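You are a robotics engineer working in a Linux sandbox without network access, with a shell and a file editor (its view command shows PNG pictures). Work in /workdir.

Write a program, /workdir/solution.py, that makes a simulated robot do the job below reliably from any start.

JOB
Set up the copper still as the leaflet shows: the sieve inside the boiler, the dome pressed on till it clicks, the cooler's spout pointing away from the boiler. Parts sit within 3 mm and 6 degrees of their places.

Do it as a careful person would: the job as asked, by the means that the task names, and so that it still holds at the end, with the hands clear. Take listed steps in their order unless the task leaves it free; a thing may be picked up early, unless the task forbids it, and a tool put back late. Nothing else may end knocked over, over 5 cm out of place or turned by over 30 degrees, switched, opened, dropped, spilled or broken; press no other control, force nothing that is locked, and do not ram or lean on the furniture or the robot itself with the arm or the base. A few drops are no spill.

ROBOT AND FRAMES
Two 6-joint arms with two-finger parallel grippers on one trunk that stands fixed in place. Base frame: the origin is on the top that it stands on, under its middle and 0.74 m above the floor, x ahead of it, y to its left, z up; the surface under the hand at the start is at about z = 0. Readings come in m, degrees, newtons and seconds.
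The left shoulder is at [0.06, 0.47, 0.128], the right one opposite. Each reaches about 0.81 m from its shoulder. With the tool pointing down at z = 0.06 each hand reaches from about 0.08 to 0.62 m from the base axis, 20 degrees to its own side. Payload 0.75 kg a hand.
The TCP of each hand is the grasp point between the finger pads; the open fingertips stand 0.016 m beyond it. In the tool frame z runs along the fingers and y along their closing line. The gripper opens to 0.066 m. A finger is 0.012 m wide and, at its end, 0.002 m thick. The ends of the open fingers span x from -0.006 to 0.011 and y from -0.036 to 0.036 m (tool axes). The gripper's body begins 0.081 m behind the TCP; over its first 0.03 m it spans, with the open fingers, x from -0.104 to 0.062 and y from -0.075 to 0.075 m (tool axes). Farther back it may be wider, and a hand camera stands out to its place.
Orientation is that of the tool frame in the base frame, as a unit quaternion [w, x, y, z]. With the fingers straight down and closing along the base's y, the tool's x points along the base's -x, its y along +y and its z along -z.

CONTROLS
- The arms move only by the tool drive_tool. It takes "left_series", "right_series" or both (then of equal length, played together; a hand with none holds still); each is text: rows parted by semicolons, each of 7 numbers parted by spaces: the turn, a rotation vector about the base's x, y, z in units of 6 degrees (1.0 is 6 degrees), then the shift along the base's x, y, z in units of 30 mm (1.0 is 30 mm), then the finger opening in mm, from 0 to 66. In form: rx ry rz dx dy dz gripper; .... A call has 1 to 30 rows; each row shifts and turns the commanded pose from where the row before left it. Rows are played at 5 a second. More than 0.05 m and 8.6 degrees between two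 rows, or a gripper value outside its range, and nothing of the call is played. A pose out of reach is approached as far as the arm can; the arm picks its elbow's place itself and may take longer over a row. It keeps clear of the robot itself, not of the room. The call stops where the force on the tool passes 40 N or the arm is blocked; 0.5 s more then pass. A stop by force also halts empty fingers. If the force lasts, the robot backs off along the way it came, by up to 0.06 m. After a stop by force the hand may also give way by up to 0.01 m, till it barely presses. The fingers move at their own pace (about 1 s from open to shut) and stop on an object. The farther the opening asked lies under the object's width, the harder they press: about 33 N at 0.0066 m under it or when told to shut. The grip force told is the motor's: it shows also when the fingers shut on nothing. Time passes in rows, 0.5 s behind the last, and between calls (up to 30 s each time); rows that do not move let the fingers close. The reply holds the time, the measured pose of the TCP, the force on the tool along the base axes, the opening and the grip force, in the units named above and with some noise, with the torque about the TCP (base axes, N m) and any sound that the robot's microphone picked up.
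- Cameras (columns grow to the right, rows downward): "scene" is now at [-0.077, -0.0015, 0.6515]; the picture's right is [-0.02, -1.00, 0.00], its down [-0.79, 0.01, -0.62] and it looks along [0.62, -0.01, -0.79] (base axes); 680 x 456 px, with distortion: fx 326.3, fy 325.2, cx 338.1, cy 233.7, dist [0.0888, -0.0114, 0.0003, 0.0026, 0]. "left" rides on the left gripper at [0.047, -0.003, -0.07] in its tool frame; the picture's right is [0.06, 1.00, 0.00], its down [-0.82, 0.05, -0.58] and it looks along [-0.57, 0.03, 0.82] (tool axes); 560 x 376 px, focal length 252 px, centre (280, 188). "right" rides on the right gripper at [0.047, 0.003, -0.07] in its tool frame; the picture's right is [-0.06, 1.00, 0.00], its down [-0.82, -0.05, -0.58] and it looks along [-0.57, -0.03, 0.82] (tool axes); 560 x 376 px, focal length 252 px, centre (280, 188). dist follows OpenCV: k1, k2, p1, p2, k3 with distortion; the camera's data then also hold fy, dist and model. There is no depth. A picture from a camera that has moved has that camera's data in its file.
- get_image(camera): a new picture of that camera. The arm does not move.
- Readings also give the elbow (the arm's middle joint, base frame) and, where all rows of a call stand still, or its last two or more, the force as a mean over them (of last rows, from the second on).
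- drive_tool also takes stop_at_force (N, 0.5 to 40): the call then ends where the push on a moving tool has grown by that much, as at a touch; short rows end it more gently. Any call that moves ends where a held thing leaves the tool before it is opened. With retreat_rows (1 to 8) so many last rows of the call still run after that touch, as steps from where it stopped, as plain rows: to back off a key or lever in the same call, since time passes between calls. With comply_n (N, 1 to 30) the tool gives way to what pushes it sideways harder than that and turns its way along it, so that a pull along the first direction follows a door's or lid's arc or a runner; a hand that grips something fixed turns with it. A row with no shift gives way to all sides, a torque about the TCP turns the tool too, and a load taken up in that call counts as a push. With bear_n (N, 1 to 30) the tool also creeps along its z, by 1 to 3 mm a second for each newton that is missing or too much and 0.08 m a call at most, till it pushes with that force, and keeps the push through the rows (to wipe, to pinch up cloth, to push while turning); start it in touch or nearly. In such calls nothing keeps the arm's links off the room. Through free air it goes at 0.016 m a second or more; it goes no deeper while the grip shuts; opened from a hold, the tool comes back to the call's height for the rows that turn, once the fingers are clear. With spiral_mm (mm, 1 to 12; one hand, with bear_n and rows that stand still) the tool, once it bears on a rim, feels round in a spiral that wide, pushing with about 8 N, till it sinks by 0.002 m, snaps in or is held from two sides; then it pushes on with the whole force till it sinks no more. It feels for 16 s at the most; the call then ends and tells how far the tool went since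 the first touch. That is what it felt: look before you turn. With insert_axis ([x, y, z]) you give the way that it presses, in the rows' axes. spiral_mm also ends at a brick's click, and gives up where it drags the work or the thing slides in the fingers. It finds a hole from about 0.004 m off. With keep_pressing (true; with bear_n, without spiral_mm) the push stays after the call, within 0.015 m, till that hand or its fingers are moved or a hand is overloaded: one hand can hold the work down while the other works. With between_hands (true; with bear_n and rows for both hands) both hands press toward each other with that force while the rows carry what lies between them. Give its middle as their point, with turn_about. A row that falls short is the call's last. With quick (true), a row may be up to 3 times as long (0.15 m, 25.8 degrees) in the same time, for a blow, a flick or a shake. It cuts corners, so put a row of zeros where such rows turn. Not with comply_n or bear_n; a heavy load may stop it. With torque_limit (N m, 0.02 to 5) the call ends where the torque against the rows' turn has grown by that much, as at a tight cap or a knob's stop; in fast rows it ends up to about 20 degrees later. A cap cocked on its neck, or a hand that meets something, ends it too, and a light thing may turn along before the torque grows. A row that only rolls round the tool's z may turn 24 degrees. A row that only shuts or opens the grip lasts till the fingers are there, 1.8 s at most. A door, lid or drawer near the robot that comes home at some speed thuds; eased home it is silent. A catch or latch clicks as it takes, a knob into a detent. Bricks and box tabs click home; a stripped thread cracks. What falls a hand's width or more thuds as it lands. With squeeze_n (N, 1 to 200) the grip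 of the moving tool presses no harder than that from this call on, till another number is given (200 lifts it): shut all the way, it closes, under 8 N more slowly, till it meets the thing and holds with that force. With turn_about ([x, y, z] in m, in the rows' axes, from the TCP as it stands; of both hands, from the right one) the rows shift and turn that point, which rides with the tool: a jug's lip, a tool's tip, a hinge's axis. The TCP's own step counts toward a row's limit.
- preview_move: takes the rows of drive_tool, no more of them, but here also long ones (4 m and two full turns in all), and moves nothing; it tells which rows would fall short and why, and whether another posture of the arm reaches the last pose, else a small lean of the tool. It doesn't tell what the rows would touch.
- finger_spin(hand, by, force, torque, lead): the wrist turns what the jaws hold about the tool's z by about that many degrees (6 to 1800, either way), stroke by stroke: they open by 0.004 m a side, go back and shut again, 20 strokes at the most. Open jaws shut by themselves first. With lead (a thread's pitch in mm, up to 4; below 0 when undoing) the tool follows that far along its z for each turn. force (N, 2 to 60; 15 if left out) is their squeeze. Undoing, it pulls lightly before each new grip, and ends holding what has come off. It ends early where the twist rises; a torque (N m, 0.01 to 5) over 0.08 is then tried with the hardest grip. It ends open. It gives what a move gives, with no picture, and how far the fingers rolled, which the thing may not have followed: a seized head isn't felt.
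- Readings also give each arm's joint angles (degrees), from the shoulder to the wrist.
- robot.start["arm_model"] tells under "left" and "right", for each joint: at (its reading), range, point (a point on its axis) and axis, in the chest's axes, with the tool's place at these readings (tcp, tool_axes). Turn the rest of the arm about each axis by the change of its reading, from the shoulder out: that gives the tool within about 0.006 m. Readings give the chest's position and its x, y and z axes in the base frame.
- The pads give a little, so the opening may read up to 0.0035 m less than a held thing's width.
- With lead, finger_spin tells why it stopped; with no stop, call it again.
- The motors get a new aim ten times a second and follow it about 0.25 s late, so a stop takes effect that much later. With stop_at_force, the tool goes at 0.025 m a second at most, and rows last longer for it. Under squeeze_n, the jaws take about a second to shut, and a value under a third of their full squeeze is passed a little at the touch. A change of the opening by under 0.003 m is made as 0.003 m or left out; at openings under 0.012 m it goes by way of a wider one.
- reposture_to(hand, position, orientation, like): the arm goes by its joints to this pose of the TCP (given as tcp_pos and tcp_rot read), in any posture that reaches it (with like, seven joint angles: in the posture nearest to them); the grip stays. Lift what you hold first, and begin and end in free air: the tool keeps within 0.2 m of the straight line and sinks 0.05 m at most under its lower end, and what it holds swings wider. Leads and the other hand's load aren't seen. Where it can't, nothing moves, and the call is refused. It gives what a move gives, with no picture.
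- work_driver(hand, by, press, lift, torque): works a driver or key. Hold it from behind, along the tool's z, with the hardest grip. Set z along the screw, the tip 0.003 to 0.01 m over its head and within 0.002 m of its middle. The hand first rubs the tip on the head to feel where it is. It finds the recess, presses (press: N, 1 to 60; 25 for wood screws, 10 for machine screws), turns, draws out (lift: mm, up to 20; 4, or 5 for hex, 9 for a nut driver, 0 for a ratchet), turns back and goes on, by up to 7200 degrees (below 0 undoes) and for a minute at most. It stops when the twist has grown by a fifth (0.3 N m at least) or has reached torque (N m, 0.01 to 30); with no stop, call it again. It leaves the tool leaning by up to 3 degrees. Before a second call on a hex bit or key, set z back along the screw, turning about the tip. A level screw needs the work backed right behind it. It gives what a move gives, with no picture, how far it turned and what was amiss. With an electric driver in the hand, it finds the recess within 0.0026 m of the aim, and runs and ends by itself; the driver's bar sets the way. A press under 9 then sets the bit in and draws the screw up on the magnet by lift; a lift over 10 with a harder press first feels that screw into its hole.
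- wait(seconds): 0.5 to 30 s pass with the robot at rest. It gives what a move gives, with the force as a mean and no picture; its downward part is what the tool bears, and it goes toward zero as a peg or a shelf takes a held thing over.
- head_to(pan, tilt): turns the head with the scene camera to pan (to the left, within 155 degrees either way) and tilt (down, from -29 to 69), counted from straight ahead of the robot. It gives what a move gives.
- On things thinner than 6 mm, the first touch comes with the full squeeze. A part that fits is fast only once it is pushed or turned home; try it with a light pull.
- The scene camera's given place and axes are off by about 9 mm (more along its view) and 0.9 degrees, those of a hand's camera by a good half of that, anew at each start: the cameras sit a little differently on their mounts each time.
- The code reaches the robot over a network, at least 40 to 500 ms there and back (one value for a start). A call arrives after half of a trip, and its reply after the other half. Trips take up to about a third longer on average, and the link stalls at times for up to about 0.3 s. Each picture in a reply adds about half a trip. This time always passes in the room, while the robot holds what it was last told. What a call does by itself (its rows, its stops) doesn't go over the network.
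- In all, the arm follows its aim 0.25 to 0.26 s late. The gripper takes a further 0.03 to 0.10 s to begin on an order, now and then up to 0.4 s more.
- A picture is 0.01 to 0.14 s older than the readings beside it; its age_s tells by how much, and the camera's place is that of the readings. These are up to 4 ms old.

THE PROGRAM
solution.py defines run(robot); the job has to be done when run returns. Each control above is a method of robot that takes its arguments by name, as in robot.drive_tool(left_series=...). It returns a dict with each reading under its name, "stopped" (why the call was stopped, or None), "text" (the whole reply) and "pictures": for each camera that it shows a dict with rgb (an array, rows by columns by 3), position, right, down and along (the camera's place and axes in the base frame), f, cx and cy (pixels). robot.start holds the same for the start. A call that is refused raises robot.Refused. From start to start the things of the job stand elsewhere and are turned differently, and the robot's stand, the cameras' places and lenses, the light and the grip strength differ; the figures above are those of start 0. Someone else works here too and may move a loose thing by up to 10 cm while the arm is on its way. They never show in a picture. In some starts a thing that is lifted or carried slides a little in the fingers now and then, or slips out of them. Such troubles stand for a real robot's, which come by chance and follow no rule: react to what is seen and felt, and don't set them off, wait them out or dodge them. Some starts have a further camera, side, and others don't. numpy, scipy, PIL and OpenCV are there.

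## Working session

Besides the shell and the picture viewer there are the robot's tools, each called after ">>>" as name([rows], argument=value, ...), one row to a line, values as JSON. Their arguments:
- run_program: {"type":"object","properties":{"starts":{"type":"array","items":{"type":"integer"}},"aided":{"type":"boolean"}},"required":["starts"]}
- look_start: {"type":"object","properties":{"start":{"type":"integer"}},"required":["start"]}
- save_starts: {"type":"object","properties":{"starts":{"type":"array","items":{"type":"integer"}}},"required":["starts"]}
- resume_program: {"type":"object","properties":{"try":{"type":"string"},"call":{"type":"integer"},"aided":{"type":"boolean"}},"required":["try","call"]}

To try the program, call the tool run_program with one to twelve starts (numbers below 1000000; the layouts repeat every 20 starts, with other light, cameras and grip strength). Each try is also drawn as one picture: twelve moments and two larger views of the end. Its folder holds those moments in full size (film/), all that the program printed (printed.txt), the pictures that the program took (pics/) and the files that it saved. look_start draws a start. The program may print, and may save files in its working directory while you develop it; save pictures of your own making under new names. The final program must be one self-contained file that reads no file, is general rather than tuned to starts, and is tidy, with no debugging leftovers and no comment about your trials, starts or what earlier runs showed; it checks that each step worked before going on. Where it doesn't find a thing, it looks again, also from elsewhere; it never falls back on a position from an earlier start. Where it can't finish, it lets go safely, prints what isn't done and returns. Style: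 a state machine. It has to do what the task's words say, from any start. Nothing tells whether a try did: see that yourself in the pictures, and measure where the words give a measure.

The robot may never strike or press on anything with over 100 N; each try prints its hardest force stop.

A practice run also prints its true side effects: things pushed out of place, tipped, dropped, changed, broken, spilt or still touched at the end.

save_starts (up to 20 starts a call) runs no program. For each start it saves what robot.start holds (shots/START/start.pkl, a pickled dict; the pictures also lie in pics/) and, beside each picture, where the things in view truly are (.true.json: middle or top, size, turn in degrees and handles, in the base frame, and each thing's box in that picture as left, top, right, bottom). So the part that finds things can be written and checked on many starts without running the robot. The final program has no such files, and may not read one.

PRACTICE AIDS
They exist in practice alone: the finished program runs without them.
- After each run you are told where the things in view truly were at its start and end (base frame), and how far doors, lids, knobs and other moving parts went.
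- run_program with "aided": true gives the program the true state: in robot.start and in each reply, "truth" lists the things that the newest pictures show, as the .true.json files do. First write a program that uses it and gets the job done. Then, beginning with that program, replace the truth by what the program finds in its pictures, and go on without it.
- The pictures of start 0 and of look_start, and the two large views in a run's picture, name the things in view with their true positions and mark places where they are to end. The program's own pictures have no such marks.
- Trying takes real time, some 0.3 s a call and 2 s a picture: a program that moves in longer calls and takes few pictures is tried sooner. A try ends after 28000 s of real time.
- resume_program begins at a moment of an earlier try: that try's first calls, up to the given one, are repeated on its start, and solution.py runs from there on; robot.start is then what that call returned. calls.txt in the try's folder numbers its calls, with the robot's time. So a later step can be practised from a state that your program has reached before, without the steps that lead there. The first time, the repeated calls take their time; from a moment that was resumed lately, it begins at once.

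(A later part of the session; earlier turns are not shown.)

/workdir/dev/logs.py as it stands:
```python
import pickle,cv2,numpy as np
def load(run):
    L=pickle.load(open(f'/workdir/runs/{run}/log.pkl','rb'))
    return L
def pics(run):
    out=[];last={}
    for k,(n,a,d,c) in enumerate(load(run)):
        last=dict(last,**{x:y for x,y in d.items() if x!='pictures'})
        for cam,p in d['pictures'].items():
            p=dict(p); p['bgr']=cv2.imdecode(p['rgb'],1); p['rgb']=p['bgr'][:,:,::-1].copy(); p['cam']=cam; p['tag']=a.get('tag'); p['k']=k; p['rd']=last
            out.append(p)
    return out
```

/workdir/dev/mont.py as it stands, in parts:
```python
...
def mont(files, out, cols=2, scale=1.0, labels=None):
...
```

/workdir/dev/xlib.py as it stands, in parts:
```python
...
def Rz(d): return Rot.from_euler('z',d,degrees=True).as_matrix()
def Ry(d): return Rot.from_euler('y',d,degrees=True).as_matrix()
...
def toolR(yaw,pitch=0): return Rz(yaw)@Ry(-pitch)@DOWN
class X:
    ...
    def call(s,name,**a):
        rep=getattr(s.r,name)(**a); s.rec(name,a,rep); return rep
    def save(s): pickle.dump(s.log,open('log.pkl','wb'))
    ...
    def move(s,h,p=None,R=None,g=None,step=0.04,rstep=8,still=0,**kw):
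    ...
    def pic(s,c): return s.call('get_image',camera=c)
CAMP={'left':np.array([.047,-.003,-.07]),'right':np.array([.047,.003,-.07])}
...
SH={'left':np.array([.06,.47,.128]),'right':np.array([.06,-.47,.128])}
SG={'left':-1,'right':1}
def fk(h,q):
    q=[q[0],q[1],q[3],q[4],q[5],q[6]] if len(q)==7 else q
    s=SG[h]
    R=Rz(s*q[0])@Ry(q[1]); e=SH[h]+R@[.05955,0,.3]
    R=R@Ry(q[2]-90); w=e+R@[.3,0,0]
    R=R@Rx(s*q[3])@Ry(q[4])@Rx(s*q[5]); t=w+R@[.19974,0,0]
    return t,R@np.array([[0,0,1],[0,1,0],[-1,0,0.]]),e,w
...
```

View /workdir/tmp/m.png

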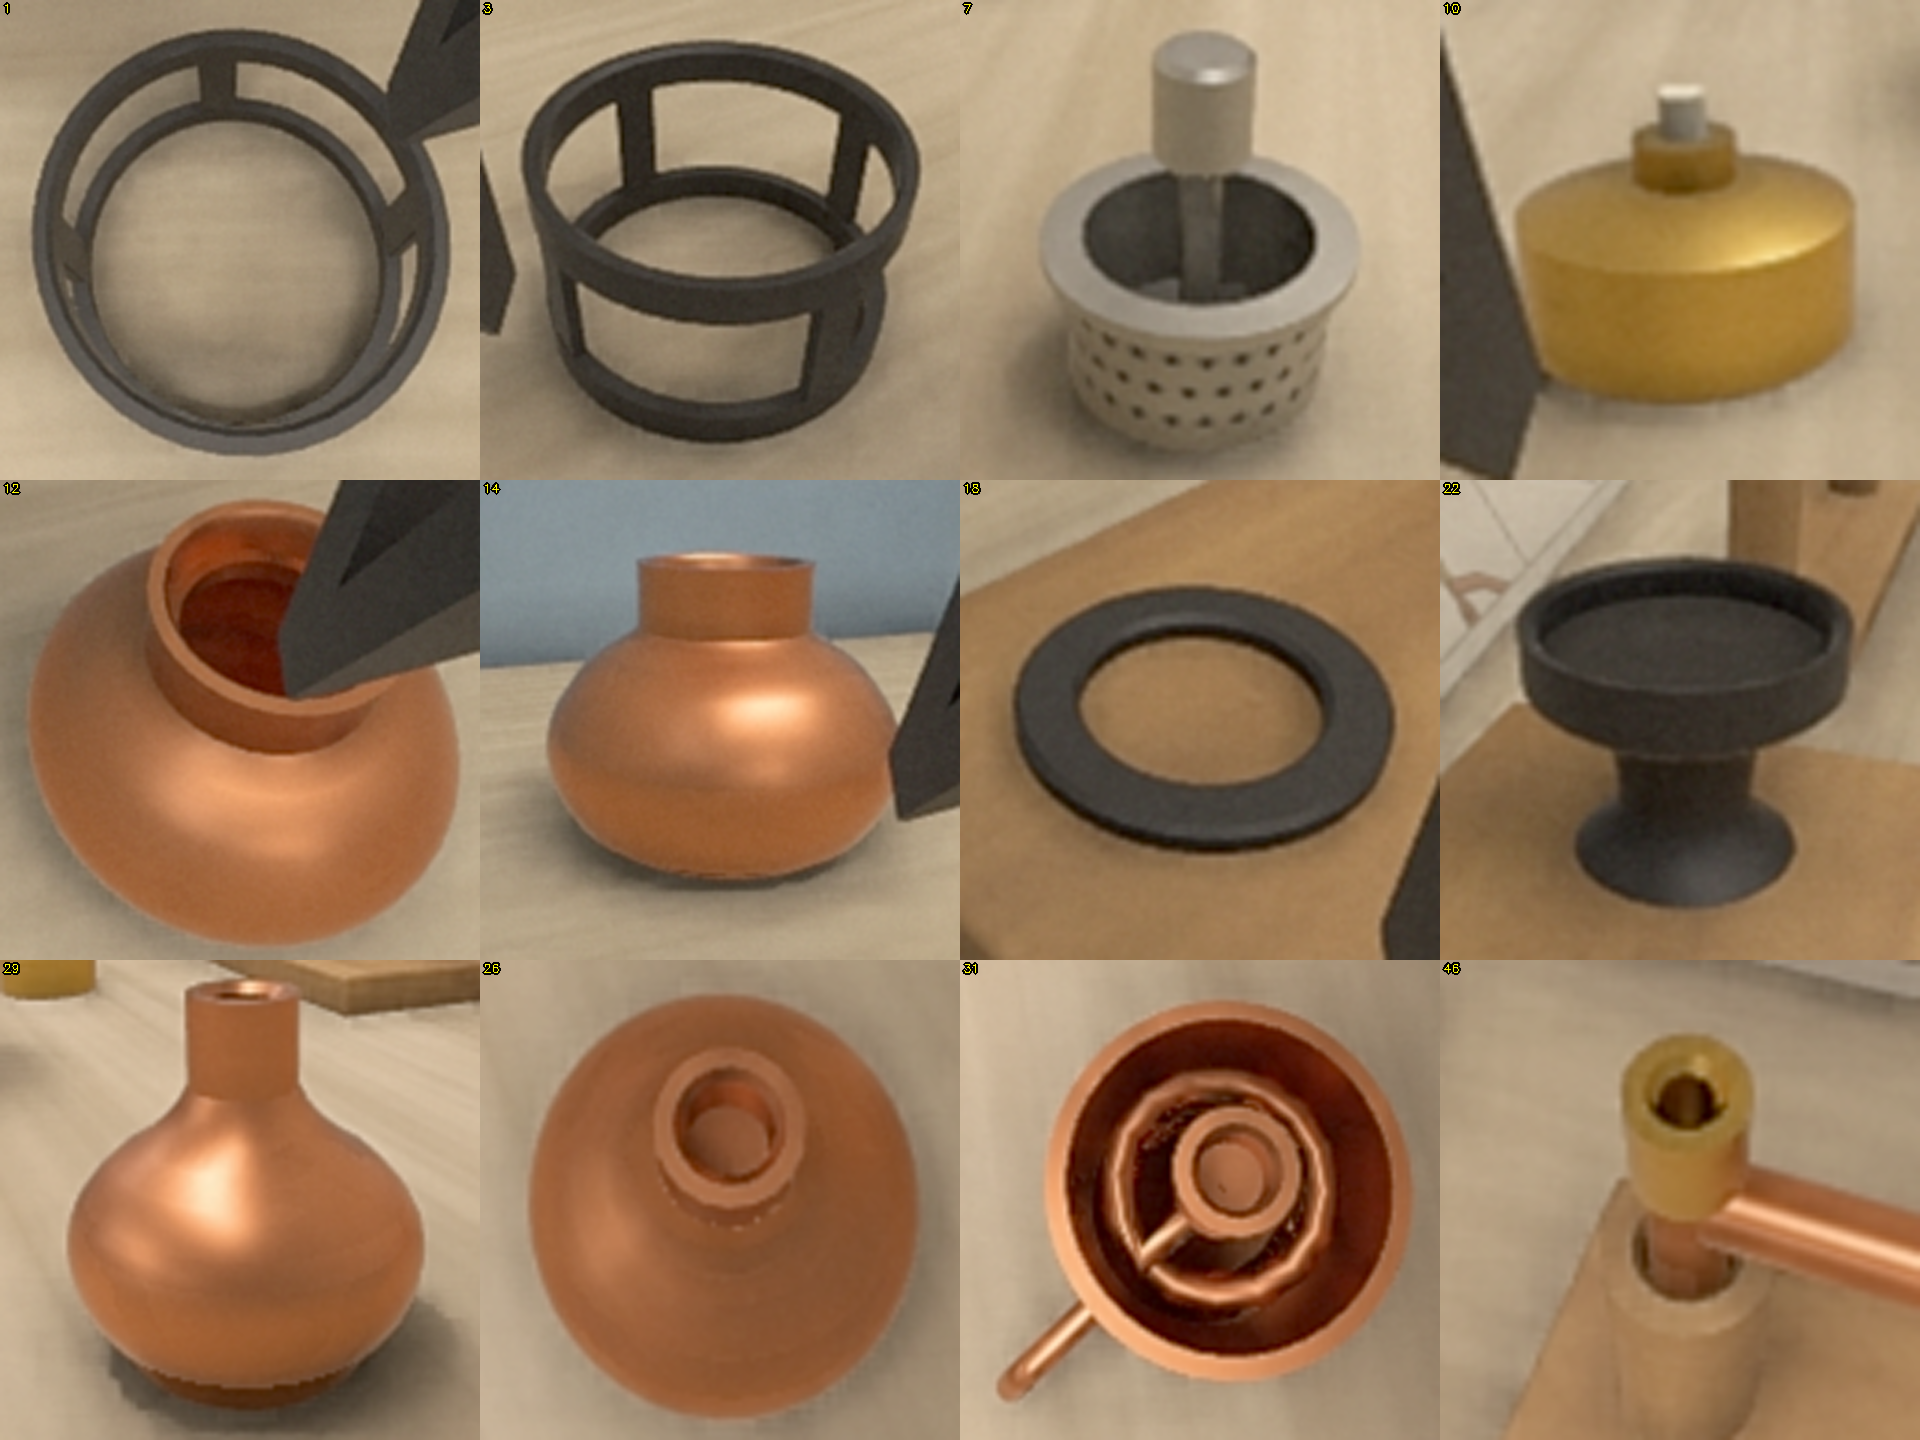

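```bash
cd /workdir; cat >> dev/xlib.py <<'E'
MT=np.array([[0,0,1],[0,1,0],[-1,0,0.]])
def ik(h,p,R):
    s=SG[h]; w=np.array(p)-.19974*R[:,2]-SH[h]
    a=np.degrees(np.arctan2(w[1],w[0])); r=np.hypot(w[0],w[1]); d=np.linalg.norm(w); L=np.hypot(.05955,.3)
    if d>0.595 or d<0.2 or r<0.1: return None
    up=np.degrees(np.arctan2(r,w[2])-np.arccos((L*L+d*d-.09)/(2*L*d)))
    fo=np.degrees(np.arctan2(r,w[2])+np.arccos((.09+d*d-L*L)/(.6*d)))
    q1=up-11.227; q2=fo-q1
    e=Rot.from_matrix((Rz(a)@Ry(fo-90)).T@R@MT.T).as_euler('XYX',degrees=True)
    if e[1]<15 or e[1]>120 or abs(e[0])>100 or abs(e[2])>168: return None
    return np.array([s*a,q1,q2,s*e[0],e[1],s*e[2]])
def jmove(x,h,q,still=1):
    p0,R0=x.cmd[h]; q0=ik(h,p0,R0)
    if q0 is None: q0=np.delete(x.last[h+'_joint angles'],2)
    for n in range(1,200):
        P=[(p0,R0)]+[fk(h,q0+(q-q0)*k/n)[:2] for k in range(1,n+1)]
        D=[(Rot.from_matrix(b[1]@a[1].T).as_rotvec(degrees=True),b[0]-a[0]) for a,b in zip(P,P[1:])]
        if max(np.linalg.norm(d[0]) for d in D)<8 and max(np.linalg.norm(d[1]) for d in D)<.04: break
    g=min(66,x.grip[h])
    rows=[' '.join('%.5f'%v for v in list(d[0]/6)+list(d[1]/.03))+' %.1f'%g for d in D]+['0 0 0 0 0 0 %.1f'%g]*still
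    x.cmd[h]=P[-1]
    while rows:
        rep=x.call('drive_tool',**{h+'_series':'; '.join(rows[:30])}); rows=rows[30:]
        if rep['stopped'] or 'out of reach' in rep['text']:
            print([l for l in rep['text'].split('\n') if 'stopped' in l or 'reach' in l]); x.cmd[h]=x.pose(h); break
E
cat dev/xlib.py > solution.py; cat >> solution.py <<'E'
def run(robot):
    x=X(robot)
    rng=np.random.default_rng(int(robot.start['pictures']['scene']['f']*10))
    try:
        T=x.truth
        PARK=np.array([0,-25,95,0,100,0.])
        for h in('left','right'):
            q=np.delete(x.last[h+'_joint angles'],2); q[1]-=20; q[2]+=10; jmove(x,h,q); jmove(x,h,PARK)
        x.pic('scene')
        c0=np.array(T['still base']['centre'])
        for h in('left','right'):
            jmove(x,h,np.array([5,-10,95,0,100,0.]))
            for g in (66,50,35,20,0,66):
                x.move(h,g=g,still=6); x.pic(h); x.log[-1][1]['tag']='finger'
            q=np.array([40,-25,95,0,100,0.]); jmove(x,h,q)
            n=0
            while n<34:
                c=c0+rng.normal(0,0.03,3)*[1,1,0]
                R=Rot.from_rotvec(np.r_[rng.normal(0,0.45,2),0]).as_matrix()@toolR(rng.uniform(-180,180))
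                a=np.radians(rng.uniform(12,25))
                p=c-R@[-np.sin(a),0,np.cos(a)]*rng.uniform(.2,.36)-R@CAMP[h]
                q2=ik(h,p,R)
                if q2 is None: continue
                ok=True
                for u in np.linspace(0,1,12):
                    t,Rr,e,w=fk(h,q+(q2-q)*u)
                    pts=np.array([t+Rr@[a_,b_,c_] for a_,c_ in((0,.016),(-.104,-.08),(.062,-.08)) for b_ in(-.075,.075)])
                    if pts[:,2].min()<.14 or ((pts[:,0]>.44)&(pts[:,2]<.3)&(pts[:,1]<.18)&(pts[:,2]<(pts[:,0]-.36)*1.4)).any() or (pts[:,0]<0.1).any() or w[0]<.12: ok=False
                if not ok: continue
                q=q2; n+=1
                jmove(x,h,q,still=2); x.pic(h); x.log[-1][1]['tag']='rand'
                if n in (10,20):
                    for d in ((8,0,0),(-8,0,0),(0,8,0),(0,-8,0),(0,0,10),(0,0,-10)):
                        x.move(h,x.cmd[h][0]+np.array(d)*.0015,still=2); x.pic(h); x.log[-1][1]['tag']='small'
            jmove(x,h,np.array([40,-25,95,0,100,0.])); jmove(x,h,PARK)
        for pan,tilt in((20,55),(-20,55),(0,62)):
            x.call('head_to',pan=pan,tilt=tilt); x.pic('scene')
    finally: x.save()
    print(' '*3000)
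E
mkdir -p src; cat > src/a_head.py <<'E'
"""Sets up the copper still with two arms, guided by the three cameras.

The parts' outlines are fitted to the edges in the pictures. One Kalman filter holds where
the parts are, how each held part sits in its hand, and how far arms and cameras are from
their readings. A state machine takes the parts through the leaflet's steps in order.

Lengths are in metres, except in the shape tables, which are in millimetres.
"""
import itertools

import cv2
import numpy as np
from scipy.spatial import ConvexHull
from scipy.spatial.transform import Rotation

MM = 0.001
DEG = np.pi / 180
UP = np.array([0.0, 0.0, 1.0])
HANDS = ("left", "right")
OTHER = {"left": "right", "right": "left"}


# ---------------------------------------------------------------- poses

def unit(v):
    return v / np.maximum(np.linalg.norm(v, axis=-1, keepdims=True), 1e-12)


def norm(v):
    return float(np.linalg.norm(v))


def dot(a, b):
    return np.einsum("...i,...i->...", a, b)


def wrap(angle):
    return (angle + np.pi) % (2 * np.pi) - np.pi


def rot(vector):
    return cv2.Rodrigues(np.asarray(vector, float))[0]


def rotvec(matrix):
    return Rotation.from_matrix(matrix[:3, :3]).as_rotvec()


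def rot_x(a):
    c, s = np.cos(a), np.sin(a)
    return np.array([[1, 0, 0], [0, c, -s], [0, s, c]])


def rot_y(a):
    c, s = np.cos(a), np.sin(a)
    return np.array([[c, 0, s], [0, 1, 0], [-s, 0, c]])


def rot_z(a):
    c, s = np.cos(a), np.sin(a)
    return np.array([[c, -s, 0], [s, c, 0], [0, 0, 1]])


def pose(position=(0, 0, 0), axes=None):
    result = np.eye(4)
    result[:3, 3] = position
    if axes is not None:
        result[:3, :3] = axes
    return result


def inverse(frame):
    return pose(-frame[:3, :3].T @ frame[:3, 3], frame[:3, :3].T)


def carry(frame, points):
    return np.asarray(points) @ frame[:3, :3].T + frame[:3, 3]


def shifted(frame, shift):
    return pose(frame[:3, 3] + shift, frame[:3, :3])


def nudged(frame, step):
    """The frame shifted by step[:3] and turned about its own origin by step[3:]."""
    return pose(frame[:3, 3] + step[:3], rot(step[3:]) @ frame[:3, :3])


def between(start, end):
    """The step for which nudged(start, step) is end."""
    return np.r_[end[:3, 3] - start[:3, 3], rotvec(end[:3, :3] @ start[:3, :3].T)]


def lever(arm):
    """Maps the step of a frame to the step of a frame fixed to it, `arm` away."""
    result = np.eye(6)
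    result[:3, 3:] = [[0, arm[2], -arm[1]], [-arm[2], 0, arm[0]], [arm[1], -arm[0], 0]]
    return result


def heading(frame):
    return float(np.arctan2(frame[1, 0], frame[0, 0]))


def lean(frame):
    return float(np.arccos(np.clip(frame[2, 2], -1, 1)))

E
cat > src/b_solids.py <<'E'

# ---------------------------------------------------------------- solids

TABLE, WOOD, IRON, COPPER, BRASS, STEEL, ROBOT = range(7)
SKIN = 0.4 * MM     # solids are this much thinner to a ray, so that none hides its own outline
PITCH = 1.0         # spacing of outline samples (mm)


def spread(length):
    count = max(1, int(length / PITCH + 0.37))
    return (np.arange(count) + 0.5) / count


def clip_rays(planes, eye, rays):
    """Where rays enter and leave the convex solid given by its planes."""
    height = planes[:, :3] @ eye + planes[:, 3]
    rate = rays @ planes[:, :3].T
    reach = -height / np.where(np.abs(rate) < 1e-9, 1e-9, rate)
    enter = np.where(rate <= -1e-9, reach, 0).max(axis=1)
    leave = np.where(rate > -1e-9, reach, np.inf).min(axis=1)
    return np.maximum(enter, 0), leave


def box_corners(low, high):
    return np.array(list(itertools.product(*zip(low, high))), float)


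class Solid:
    """A piece of a shape.

    edges: rows of point, tangent, the two faces' normals and whether it shows as a crease.
    rounds: rows of axis point, axis, radius and the normal's radial and axial share; the
    outline of these surfaces slides with the point of view.
    """

    def __init__(self, material):
        self.material = material
        self.edges = np.zeros((0, 13))
        self.rounds = np.zeros((0, 9))

    def add_edges(self, points, tangent, first, second, crease):
        columns = [np.broadcast_to(c, points.shape) for c in (points * MM, tangent, first, second)]
        self.edges = np.vstack([self.edges, np.c_[np.hstack(columns), np.full(len(points), crease)]])

    def add_rounds(self, points, axis, radii, normal):
        count = len(points)
        rows = np.c_[points * MM, np.tile(axis, (count, 1)), radii * MM, np.tile(normal, (count, 1))]
        self.rounds = np.vstack([self.rounds, rows])


class Lathe(Solid):
    """A turned solid. Its (radius, height) profile runs outward, up, inward and down;
    a third entry marks a corner that shows as a line."""
    CELL = 0.2

    def __init__(self, material, profile, x=0.0):
        super().__init__(material)
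        corners = np.array([c[:2] for c in profile], float)
        sides = np.roll(corners, -1, axis=0) - corners
        normals = unit(np.c_[sides[:, 1], -sides[:, 0]])
        for k, (r, z) in enumerate(corners):
            before, after, crease = normals[k - 1], normals[k], len(profile[k]) > 2
            if r > 0 and (crease or before[0] * after[1] > before[1] * after[0]):
                angle = spread(2 * np.pi * r) * 2 * np.pi
                out = np.c_[np.cos(angle), np.sin(angle), 0 * angle]
                self.add_edges(out * r + [x, 0, z], np.cross(UP, out), out * before[0] + UP * before[1],
                               out * after[0] + UP * after[1], crease)
            if abs(after[0]) > 0.05 and r + sides[k, 0] / 2 > 0:
                along = corners[k] + np.outer(spread(norm(sides[k])), sides[k])
                self.add_rounds(np.outer(along[:, 1], UP) + [x, 0, 0], UP, along[:, 0], after)
        radius, low, high = corners[:, 0].max(), corners[:, 1].min(), corners[:, 1].max()
        self.origin = np.array([x, 0, low - 1]) * MM
        self.corners = box_corners((x - radius, -radius, low), (x + radius, radius, high)) * MM
        self.planes = np.unique(ConvexHull(self.corners).equations.round(9), axis=0)
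        section = np.zeros((int((high - low + 2) / self.CELL), int((radius + 1) / self.CELL)), np.uint8)
        cv2.fillPoly(section, [np.round((corners - [0, low - 1]) / self.CELL).astype(np.int32)], 1)
        self.section = cv2.erode(section, cv2.getStructuringElement(cv2.MORPH_ELLIPSE, (5, 5))) > 0

    def hit(self, eye, rays):
        enter, leave = clip_rays(self.planes, eye, rays)
        result = np.full(len(rays), np.inf)
        chosen = np.flatnonzero(enter < leave)
        if len(chosen):
            span = (leave - enter)[chosen]
            steps = np.linspace(0, 1, int(span.max() / (1.2 * MM)) + 2)
            depth = (enter[chosen, None] + span[:, None] * steps).astype(np.float32)
            start, ray = (eye - self.origin).astype(np.float32), rays[chosen].astype(np.float32)
            x, y, z = (start[k] + ray[:, k, None] * depth for k in range(3))
            scale = np.float32(1 / (self.CELL * MM))
            column = np.minimum((np.sqrt(x * x + y * y) * scale + 0.5).astype(int), self.section.shape[1] - 1)
            inside = self.section[(z * scale + 0.5).astype(int), column]
            result[chosen] = np.where(inside, depth, np.inf).min(axis=1)
        return result


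class Tube(Solid):
    """A round bar along a line of points."""

    def __init__(self, material, points, radius):
        super().__init__(material)
        points = np.array(points, float)
        self.points, self.radius = points * MM, radius * MM
        self.corners = box_corners(points.min(axis=0) - radius, points.max(axis=0) + radius) * MM
        for a, b in zip(points, points[1:]):
            along = a + np.outer(spread(norm(b - a)), b - a)
            self.add_rounds(along, unit(b - a), np.full(len(along), radius), (1, 0))

    def hit(self, eye, rays):
        return np.min([hit_bar(eye, rays, a, b, self.radius - SKIN)
                       for a, b in zip(self.points, self.points[1:])], axis=0)


def hit_bar(eye, rays, a, b, radius):
    axis, offset = unit(b - a), a - eye
    slant, ahead = rays @ axis, rays @ offset
    along = np.clip((slant * ahead - offset @ axis) / np.maximum(1 - slant ** 2, 1e-9), 0, norm(b - a))
    nearest = offset + np.outer(along, axis)
    depth = dot(nearest, rays)
    inside = radius ** 2 - (dot(nearest, nearest) - depth ** 2)
    return np.where((inside > 0) & (depth > 0), depth - np.sqrt(np.abs(inside)), np.inf)


class Block(Solid):
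    """The convex hull of some corners."""

    def __init__(self, material, corners, outlined=True, skin=SKIN):
        super().__init__(material)
        corners = np.array(corners, float)
        hull = ConvexHull(corners)
        self.corners = corners * MM
        self.planes = np.unique(hull.equations.round(9), axis=0) * [1, 1, 1, MM] + [0, 0, 0, skin]
        found = {}
        for face, neighbours in enumerate(hull.neighbors if outlined else []):
            for other in neighbours[neighbours > face]:
                first, second = hull.equations[[face, other], :3]
                if first @ second < 0.999:
                    found[tuple(np.intersect1d(hull.simplices[face], hull.simplices[other]))] = first, second
        for (i, j), (first, second) in sorted(found.items(), key=lambda item: item[0]):
            side = corners[j] - corners[i]
            self.add_edges(corners[i] + np.outer(spread(norm(side)), side), unit(side), first, second, False)

    def hit(self, eye, rays):
        enter, leave = clip_rays(self.planes, eye, rays)
        return np.where(enter < leave, enter, np.inf)


class Shape:
    """A rigid thing made of solids."""

    def __init__(self, *solids):
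        self.solids = solids
        self.edges = np.vstack([s.edges for s in solids])
        self.rounds = np.vstack([s.rounds for s in solids])
        self.materials = np.concatenate([np.full(len(s.edges), s.material) for s in solids]
                                        + 2 * [np.full(len(s.rounds), s.material) for s in solids])
        corners = np.vstack([s.corners for s in solids])
        self.middle = (corners.min(axis=0) + corners.max(axis=0)) / 2
        self.radius = np.linalg.norm(corners - self.middle, axis=1).max()

    def outline(self, eye):
        """Sample numbers, points, tangents, outward directions and crease flags, as seen from eye."""
        e, r = self.edges, self.rounds
        view = eye - e[:, :3]
        first, second = dot(view, e[:, 6:9]) > 0, dot(view, e[:, 9:12]) > 0
        crease = first & second & (e[:, 12] > 0)
        shown = np.flatnonzero((first != second) | crease)
        e = e[shown]
        pieces = [(shown, e[:, :3], e[:, 3:6], e[:, 6:9] + e[:, 9:12], crease[shown])]
        view, axis = eye - r[:, :3], r[:, 3:6]
        height = dot(view, axis)
        flat = view - axis * height[:, None]
        cosine = (r[:, 6] - r[:, 8] * height / r[:, 7]) / np.maximum(np.linalg.norm(flat, axis=1), 1e-9)
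        shown = np.flatnonzero(np.abs(cosine) < 1)
        r, axis, flat, cosine = r[shown], axis[shown], unit(flat[shown]), cosine[shown, None]
        for k, side in enumerate((1, -1)):
            out = flat * cosine + side * np.cross(axis, flat) * np.sqrt(1 - cosine ** 2)
            pieces.append((shown + len(self.edges) + k * len(self.rounds), r[:, :3] + out * r[:, 6:7],
                           axis * r[:, 7:8] - out * r[:, 8:9], out * r[:, 7:8] + axis * r[:, 8:9],
                           np.zeros(len(r), bool)))
        return [np.concatenate(column) for column in zip(*pieces)]

    def hit(self, eye, rays):
        """Distance to the first surface along each ray, and its material."""
        depth, material = np.full(len(rays), np.inf), np.full(len(rays), TABLE)
        offset = self.middle - eye
        near = np.flatnonzero(offset @ offset - np.maximum(rays @ offset, 0) ** 2 < self.radius ** 2)
        for solid in self.solids if len(near) else ():
            found = solid.hit(eye, rays[near])
            closer = found < depth[near]
            depth[near[closer]], material[near[closer]] = found[closer], solid.material
        return depth, material

E
```

```text
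(no output)
```

>>> run_program(starts=[3,7,9,13,17,19,26,35], aided=true)

```text
start 3: the program ran to its end; ended at 377 s after 232 calls; force stops 0; side effects: none; picture: runs/005_start3/film.png
truly, at the start (base frame, m): still base middle [0.367, 0.075, 0.035], turned -90.0 degrees; spirit burner middle [0.216, 0.09, 0.018], turned -14.0 degrees; iron trivet middle [0.174, 0.29, 0.025], turned -81.0 degrees; copper boiler middle [0.502, 0.105, 0.038], turned 7.0 degrees; herb sieve middle [0.376, 0.444, 0.024], turned -74.0 degrees; copper cooler middle [0.227, -0.362, 0.042], turned -59.0 degrees; swan neck pipe middle [0.41, -0.205, 0.065], turned -100.0 degrees; still thermometer middle [0.24, -0.009, 0.014], turned 73.0 degrees; copper dome middle [0.246, -0.117, 0.03], turned -14.0 degrees; pipe rest middle [0.41, -0.205, 0.037], turned -100.0 degrees; small wooden stand middle [0.319, -0.211, 0.014], turned -90.0 degrees; leaflet middle [0.615, -0.184, 0.133], turned -87.0 degrees
truly, at the end (base frame, m): still base middle [0.367, 0.075, 0.035], turned -90.0 degrees; spirit burner middle [0.216, 0.09, 0.018], turned -14.0 degrees; iron trivet middle [0.174, 0.29, 0.025], turned -81.0 degrees; copper boiler middle [0.502, 0.105, 0.038], turned 7.0 degrees; herb sieve middle [0.376, 0.444, 0.024], turned -74.0 degrees; copper cooler middle [0.227, -0.362, 0.042], turned -59.0 degrees; swan neck pipe middle [0.41, -0.205, 0.065], turned -100.0 degrees; still thermometer middle [0.24, -0.009, 0.014], turned 73.0 degrees; copper dome middle [0.246, -0.117, 0.03], turned -14.0 degrees; small wooden stand middle [0.319, -0.211, 0.014], turned -90.0 degrees; pipe rest middle [0.41, -0.205, 0.037], turned -100.0 degrees

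start 7: the program ran to its end; ended at 389 s after 234 calls; force stops 0; side effects: none; picture: runs/005_start7/film.png
truly, at the start (base frame, m): still base middle [0.305, 0.069, 0.035], turned 154.0 degrees; spirit burner middle [0.221, 0.379, 0.018], turned 112.0 degrees; iron trivet middle [0.433, 0.38, 0.025], turned -27.0 degrees; copper boiler middle [0.271, 0.274, 0.038], turned -91.0 degrees; herb sieve middle [0.117, 0.286, 0.024], turned -158.0 degrees; copper cooler middle [0.197, -0.11, 0.042], turned 95.0 degrees; swan neck pipe middle [0.359, -0.217, 0.065], turned -91.0 degrees; still thermometer middle [0.445, -0.216, 0.014], turned 73.0 degrees; copper dome middle [0.194, -0.308, 0.03], turned 35.0 degrees; pipe rest middle [0.359, -0.217, 0.037], turned -91.0 degrees; small wooden stand middle [0.269, -0.211, 0.014], turned -90.0 degrees; leaflet middle [0.601, -0.133, 0.133], turned -91.0 degrees
truly, at the end (base frame, m): still base middle [0.305, 0.069, 0.035], turned 154.0 degrees; spirit burner middle [0.221, 0.379, 0.018], turned 112.0 degrees; iron trivet middle [0.433, 0.38, 0.025], turned -27.0 degrees; copper boiler middle [0.271, 0.274, 0.038], turned -91.0 degrees; herb sieve middle [0.117, 0.286, 0.024], turned -158.0 degrees; copper cooler middle [0.197, -0.11, 0.042], turned 95.0 degrees; swan neck pipe middle [0.359, -0.217, 0.065], turned -91.0 degrees; still thermometer middle [0.445, -0.216, 0.014], turned 73.0 degrees; copper dome middle [0.194, -0.308, 0.03], turned 35.0 degrees; small wooden stand middle [0.269, -0.211, 0.014], turned -90.0 degrees; pipe rest middle [0.359, -0.217, 0.037], turned -91.0 degrees

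start 9: the program ran to its end; ended at 416 s after 231 calls; force stops 0; side effects: none; picture: runs/005_start9/film.png
truly, at the start (base frame, m): still base middle [0.301, -0.012, 0.035], turned -171.0 degrees; spirit burner middle [0.256, 0.278, 0.018], turned 83.0 degrees; iron trivet middle [0.432, 0.442, 0.025], turned -93.0 degrees; copper boiler middle [0.418, 0.23, 0.038], turned -23.0 degrees; herb sieve middle [0.514, 0.02, 0.024], turned 178.0 degrees; copper cooler middle [0.218, -0.345, 0.042], turned -55.0 degrees; swan neck pipe middle [0.427, -0.269, 0.065], turned -100.0 degrees; still thermometer middle [0.327, -0.447, 0.014], turned 8.0 degrees; copper dome middle [0.237, 0.129, 0.03], turned -159.0 degrees; small wooden stand middle [0.319, -0.261, 0.014], turned -90.0 degrees; pipe rest middle [0.427, -0.269, 0.037], turned -100.0 degrees; leaflet middle [0.601, -0.295, 0.133], turned -89.0 degrees
truly, at the end (base frame, m): still base middle [0.301, -0.012, 0.035], turned -171.0 degrees; spirit burner middle [0.256, 0.278, 0.018], turned 83.0 degrees; iron trivet middle [0.432, 0.442, 0.025], turned -93.0 degrees; copper boiler middle [0.418, 0.23, 0.038], turned -23.0 degrees; herb sieve middle [0.514, 0.02, 0.024], turned 178.0 degrees; copper cooler middle [0.218, -0.345, 0.042], turned -55.0 degrees; swan neck pipe middle [0.427, -0.269, 0.065], turned -100.0 degrees; still thermometer middle [0.327, -0.447, 0.014], turned 8.0 degrees; copper dome middle [0.237, 0.129, 0.03], turned -159.0 degrees; small wooden stand middle [0.319, -0.261, 0.014], turned -90.0 degrees; pipe rest middle [0.427, -0.269, 0.037], turned -100.0 degrees; leaflet middle [0.601, -0.295, 0.133], turned -89.0 degrees

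start 13: the program ran to its end; ended at 396 s after 232 calls; force stops 0; side effects: none; picture: runs/005_start13/film.png
truly, at the start (base frame, m): still base middle [0.195, 0.087, 0.035], turned -91.0 degrees; spirit burner middle [0.326, 0.147, 0.018], turned 27.0 degrees; iron trivet middle [0.195, 0.322, 0.025], turned 29.0 degrees; copper boiler middle [0.45, 0.347, 0.038], turned 61.0 degrees; herb sieve middle [0.419, 0.14, 0.024], turned 30.0 degrees; copper cooler middle [0.085, -0.278, 0.042], turned 21.0 degrees; swan neck pipe middle [0.322, -0.148, 0.065], turned -90.0 degrees; still thermometer middle [0.252, -0.089, 0.014], turned -74.0 degrees; copper dome middle [0.323, 0.023, 0.03], turned 113.0 degrees; pipe rest middle [0.322, -0.148, 0.037], turned -90.0 degrees; leaflet middle [0.567, -0.14, 0.133], turned -90.0 degrees; small wooden stand middle [0.219, -0.161, 0.014], turned -90.0 degrees
truly, at the end (base frame, m): still base middle [0.195, 0.087, 0.035], turned -91.0 degrees; spirit burner middle [0.326, 0.147, 0.018], turned 27.0 degrees; iron trivet middle [0.195, 0.322, 0.025], turned 29.0 degrees; copper boiler middle [0.45, 0.347, 0.038], turned 61.0 degrees; herb sieve middle [0.419, 0.14, 0.024], turned 30.0 degrees; copper cooler middle [0.085, -0.278, 0.042], turned 21.0 degrees; swan neck pipe middle [0.322, -0.148, 0.065], turned -90.0 degrees; still thermometer middle [0.252, -0.089, 0.014], turned -74.0 degrees; copper dome middle [0.323, 0.023, 0.03], turned 113.0 degrees

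start 17: the program ran to its end; ended at 426 s after 241 calls; force stops 0; side effects: none; picture: runs/005_start17/film.png
truly, at the start (base frame, m): still base middle [0.236, 0.005, 0.035], turned 28.0 degrees; spirit burner middle [0.182, 0.22, 0.018], turned 4.0 degrees; iron trivet middle [0.403, 0.285, 0.025], turned -155.0 degrees; copper boiler middle [0.601, 0.146, 0.038], turned -68.0 degrees; herb sieve middle [0.397, 0.181, 0.024], turned -23.0 degrees; copper cooler middle [0.263, -0.421, 0.042], turned 41.0 degrees; swan neck pipe middle [0.375, -0.238, 0.065], turned -85.0 degrees; still thermometer middle [0.195, -0.172, 0.014], turned -51.0 degrees; copper dome middle [0.261, -0.201, 0.03], turned -87.0 degrees; pipe rest middle [0.375, -0.238, 0.037], turned -85.0 degrees; small wooden stand middle [0.269, -0.311, 0.014], turned -90.0 degrees; leaflet middle [0.547, -0.329, 0.133], turned -91.0 degrees
truly, at the end (base frame, m): still base middle [0.236, 0.005, 0.035], turned 28.0 degrees; spirit burner middle [0.182, 0.22, 0.018], turned 4.0 degrees; iron trivet middle [0.403, 0.285, 0.025], turned -155.0 degrees; copper boiler middle [0.601, 0.146, 0.038], turned -68.0 degrees; herb sieve middle [0.397, 0.181, 0.024], turned -23.0 degrees; copper cooler middle [0.263, -0.421, 0.042], turned 41.0 degrees; swan neck pipe middle [0.375, -0.238, 0.065], turned -85.0 degrees; still thermometer middle [0.195, -0.172, 0.014], turned -51.0 degrees; copper dome middle [0.261, -0.201, 0.03], turned -87.0 degrees; small wooden stand middle [0.269, -0.311, 0.014], turned -90.0 degrees; leaflet middle [0.547, -0.329, 0.133], turned -91.0 degrees; pipe rest middle [0.375, -0.238, 0.037], turned -85.0 degrees

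start 19: the program ran to its end; ended at 458 s after 235 calls; force stops 0; side effects: none; picture: runs/005_start19/film.png
truly, at the start (base frame, m): still base middle [0.407, 0.016, 0.035], turned -91.0 degrees; spirit burner middle [0.262, 0.029, 0.018], turned -38.0 degrees; iron trivet middle [0.325, 0.384, 0.025], turned 38.0 degrees; copper boiler middle [0.448, 0.252, 0.038], turned 92.0 degrees; herb sieve middle [0.166, 0.117, 0.024], turned -92.0 degrees; copper cooler middle [0.199, -0.374, 0.042], turned 143.0 degrees; swan neck pipe middle [0.423, -0.297, 0.065], turned -72.0 degrees; still thermometer middle [0.263, -0.236, 0.014], turned -167.0 degrees; copper dome middle [0.16, -0.027, 0.03], turned 172.0 degrees; small wooden stand middle [0.319, -0.261, 0.014], turned -90.0 degrees; pipe rest middle [0.423, -0.297, 0.037], turned -72.0 degrees; leaflet middle [0.635, -0.147, 0.133], turned -98.0 degrees
truly, at the end (base frame, m): still base middle [0.407, 0.016, 0.035], turned -91.0 degrees; spirit burner middle [0.262, 0.029, 0.018], turned -38.0 degrees; iron trivet middle [0.325, 0.384, 0.025], turned 38.0 degrees; copper boiler middle [0.448, 0.252, 0.038], turned 92.0 degrees; herb sieve middle [0.166, 0.117, 0.024], turned -92.0 degrees; copper cooler middle [0.199, -0.374, 0.042], turned 143.0 degrees; swan neck pipe middle [0.423, -0.297, 0.065], turned -72.0 degrees; still thermometer middle [0.263, -0.236, 0.014], turned -167.0 degrees; copper dome middle [0.16, -0.027, 0.03], turned 172.0 degrees; small wooden stand middle [0.319, -0.261, 0.014], turned -90.0 degrees; pipe rest middle [0.423, -0.297, 0.037], turned -72.0 degrees

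start 26: the program ran to its end; ended at 434 s after 241 calls; force stops 0; side effects: none; picture: runs/005_start26/film.png
truly, at the start (base frame, m): still base middle [0.346, 0.109, 0.035], turned 4.0 degrees; spirit burner middle [0.491, 0.315, 0.018], turned -6.0 degrees; iron trivet middle [0.485, 0.414, 0.025], turned 49.0 degrees; copper boiler middle [0.246, 0.454, 0.038], turned 99.0 degrees; herb sieve middle [0.355, 0.343, 0.024], turned -117.0 degrees; copper cooler middle [0.171, -0.207, 0.042], turned 144.0 degrees; swan neck pipe middle [0.411, -0.166, 0.065], turned -88.0 degrees; still thermometer middle [0.233, -0.017, 0.014], turned -28.0 degrees; copper dome middle [0.314, -0.049, 0.03], turned 89.0 degrees; small wooden stand middle [0.319, -0.161, 0.014], turned -90.0 degrees; pipe rest middle [0.411, -0.166, 0.037], turned -88.0 degrees; leaflet middle [0.615, -0.214, 0.133], turned -98.0 degrees
truly, at the end (base frame, m): still base middle [0.346, 0.109, 0.035], turned 4.0 degrees; spirit burner middle [0.491, 0.315, 0.018], turned -6.0 degrees; iron trivet middle [0.485, 0.414, 0.025], turned 49.0 degrees; copper boiler middle [0.246, 0.454, 0.038], turned 99.0 degrees; herb sieve middle [0.355, 0.343, 0.024], turned -117.0 degrees; copper cooler middle [0.171, -0.207, 0.042], turned 144.0 degrees; swan neck pipe middle [0.411, -0.166, 0.065], turned -88.0 degrees; still thermometer middle [0.233, -0.017, 0.014], turned -28.0 degrees; copper dome middle [0.314, -0.049, 0.03], turned 89.0 degrees

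start 35: the program ran to its end; ended at 357 s after 235 calls; force stops 0; side effects: none; picture: runs/005_start35/film.png
truly, at the start (base frame, m): still base middle [0.367, 0.025, 0.035], turned -90.0 degrees; spirit burner middle [0.288, 0.307, 0.018], turned 67.0 degrees; iron trivet middle [0.473, 0.321, 0.025], turned 71.0 degrees; copper boiler middle [0.206, 0.142, 0.038], turned 110.0 degrees; herb sieve middle [0.529, 0.125, 0.024], turned 52.0 degrees; copper cooler middle [0.133, -0.292, 0.042], turned 142.0 degrees; swan neck pipe middle [0.413, -0.261, 0.065], turned -87.0 degrees; still thermometer middle [0.294, -0.191, 0.014], turned -113.0 degrees; copper dome middle [0.198, 0.022, 0.03], turned 9.0 degrees; pipe rest middle [0.413, -0.261, 0.037], turned -87.0 degrees; small wooden stand middle [0.319, -0.261, 0.014], turned -90.0 degrees; leaflet middle [0.615, -0.337, 0.133], turned -97.0 degrees
truly, at the end (base frame, m): still base middle [0.367, 0.025, 0.035], turned -90.0 degrees; spirit burner middle [0.288, 0.307, 0.018], turned 67.0 degrees; iron trivet middle [0.473, 0.321, 0.025], turned 71.0 degrees; copper boiler middle [0.206, 0.142, 0.038], turned 110.0 degrees; herb sieve middle [0.529, 0.125, 0.024], turned 52.0 degrees; copper cooler middle [0.133, -0.292, 0.042], turned 142.0 degrees; swan neck pipe middle [0.413, -0.261, 0.065], turned -87.0 degrees; still thermometer middle [0.294, -0.191, 0.014], turned -113.0 degrees; copper dome middle [0.198, 0.022, 0.03], turned 9.0 degrees; small wooden stand middle [0.319, -0.261, 0.014], turned -90.0 degrees; pipe rest middle [0.413, -0.261, 0.037], turned -87.0 degrees; leaflet middle [0.615, -0.337, 0.133], turned -97.0 degrees
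```

```bash
cd /workdir; grep -h "stopped\|reach" runs/005*/printed.txt | cut -c1-250; python3 - <<'E'
import sys; sys.path.insert(0,'/workdir/dev')
from logs import *; from mont import mont
P=[p for p in pics('005_start3') if p['tag']=='finger']
ims=[(255*(p['bgr']/255.)**0.5).astype(np.uint8) for p in P]
mont([ims[i] for i in (0,2,4,6)],'/workdir/tmp/m.png',2,1.75,[str(P[i]['rd'][P[i]['cam']+'_finger_gap']) for i in (0,2,4,6)])
print([(p['rd'][p['cam']+'_finger_gap'],p['rd'][p['cam']+'_finger_force']) for p in P])
E
```

```text
[(0.066, 0.1), (0.0499, 0.1), (0.035, 0.0), (0.02, 0.0), (0.0, 23.6), (0.066, 0.0), (0.066, 0.1), (0.0499, 0.0), (0.035, 0.0), (0.02, 0.0), (0.0, 23.3), (0.0656, 0.1)]
```

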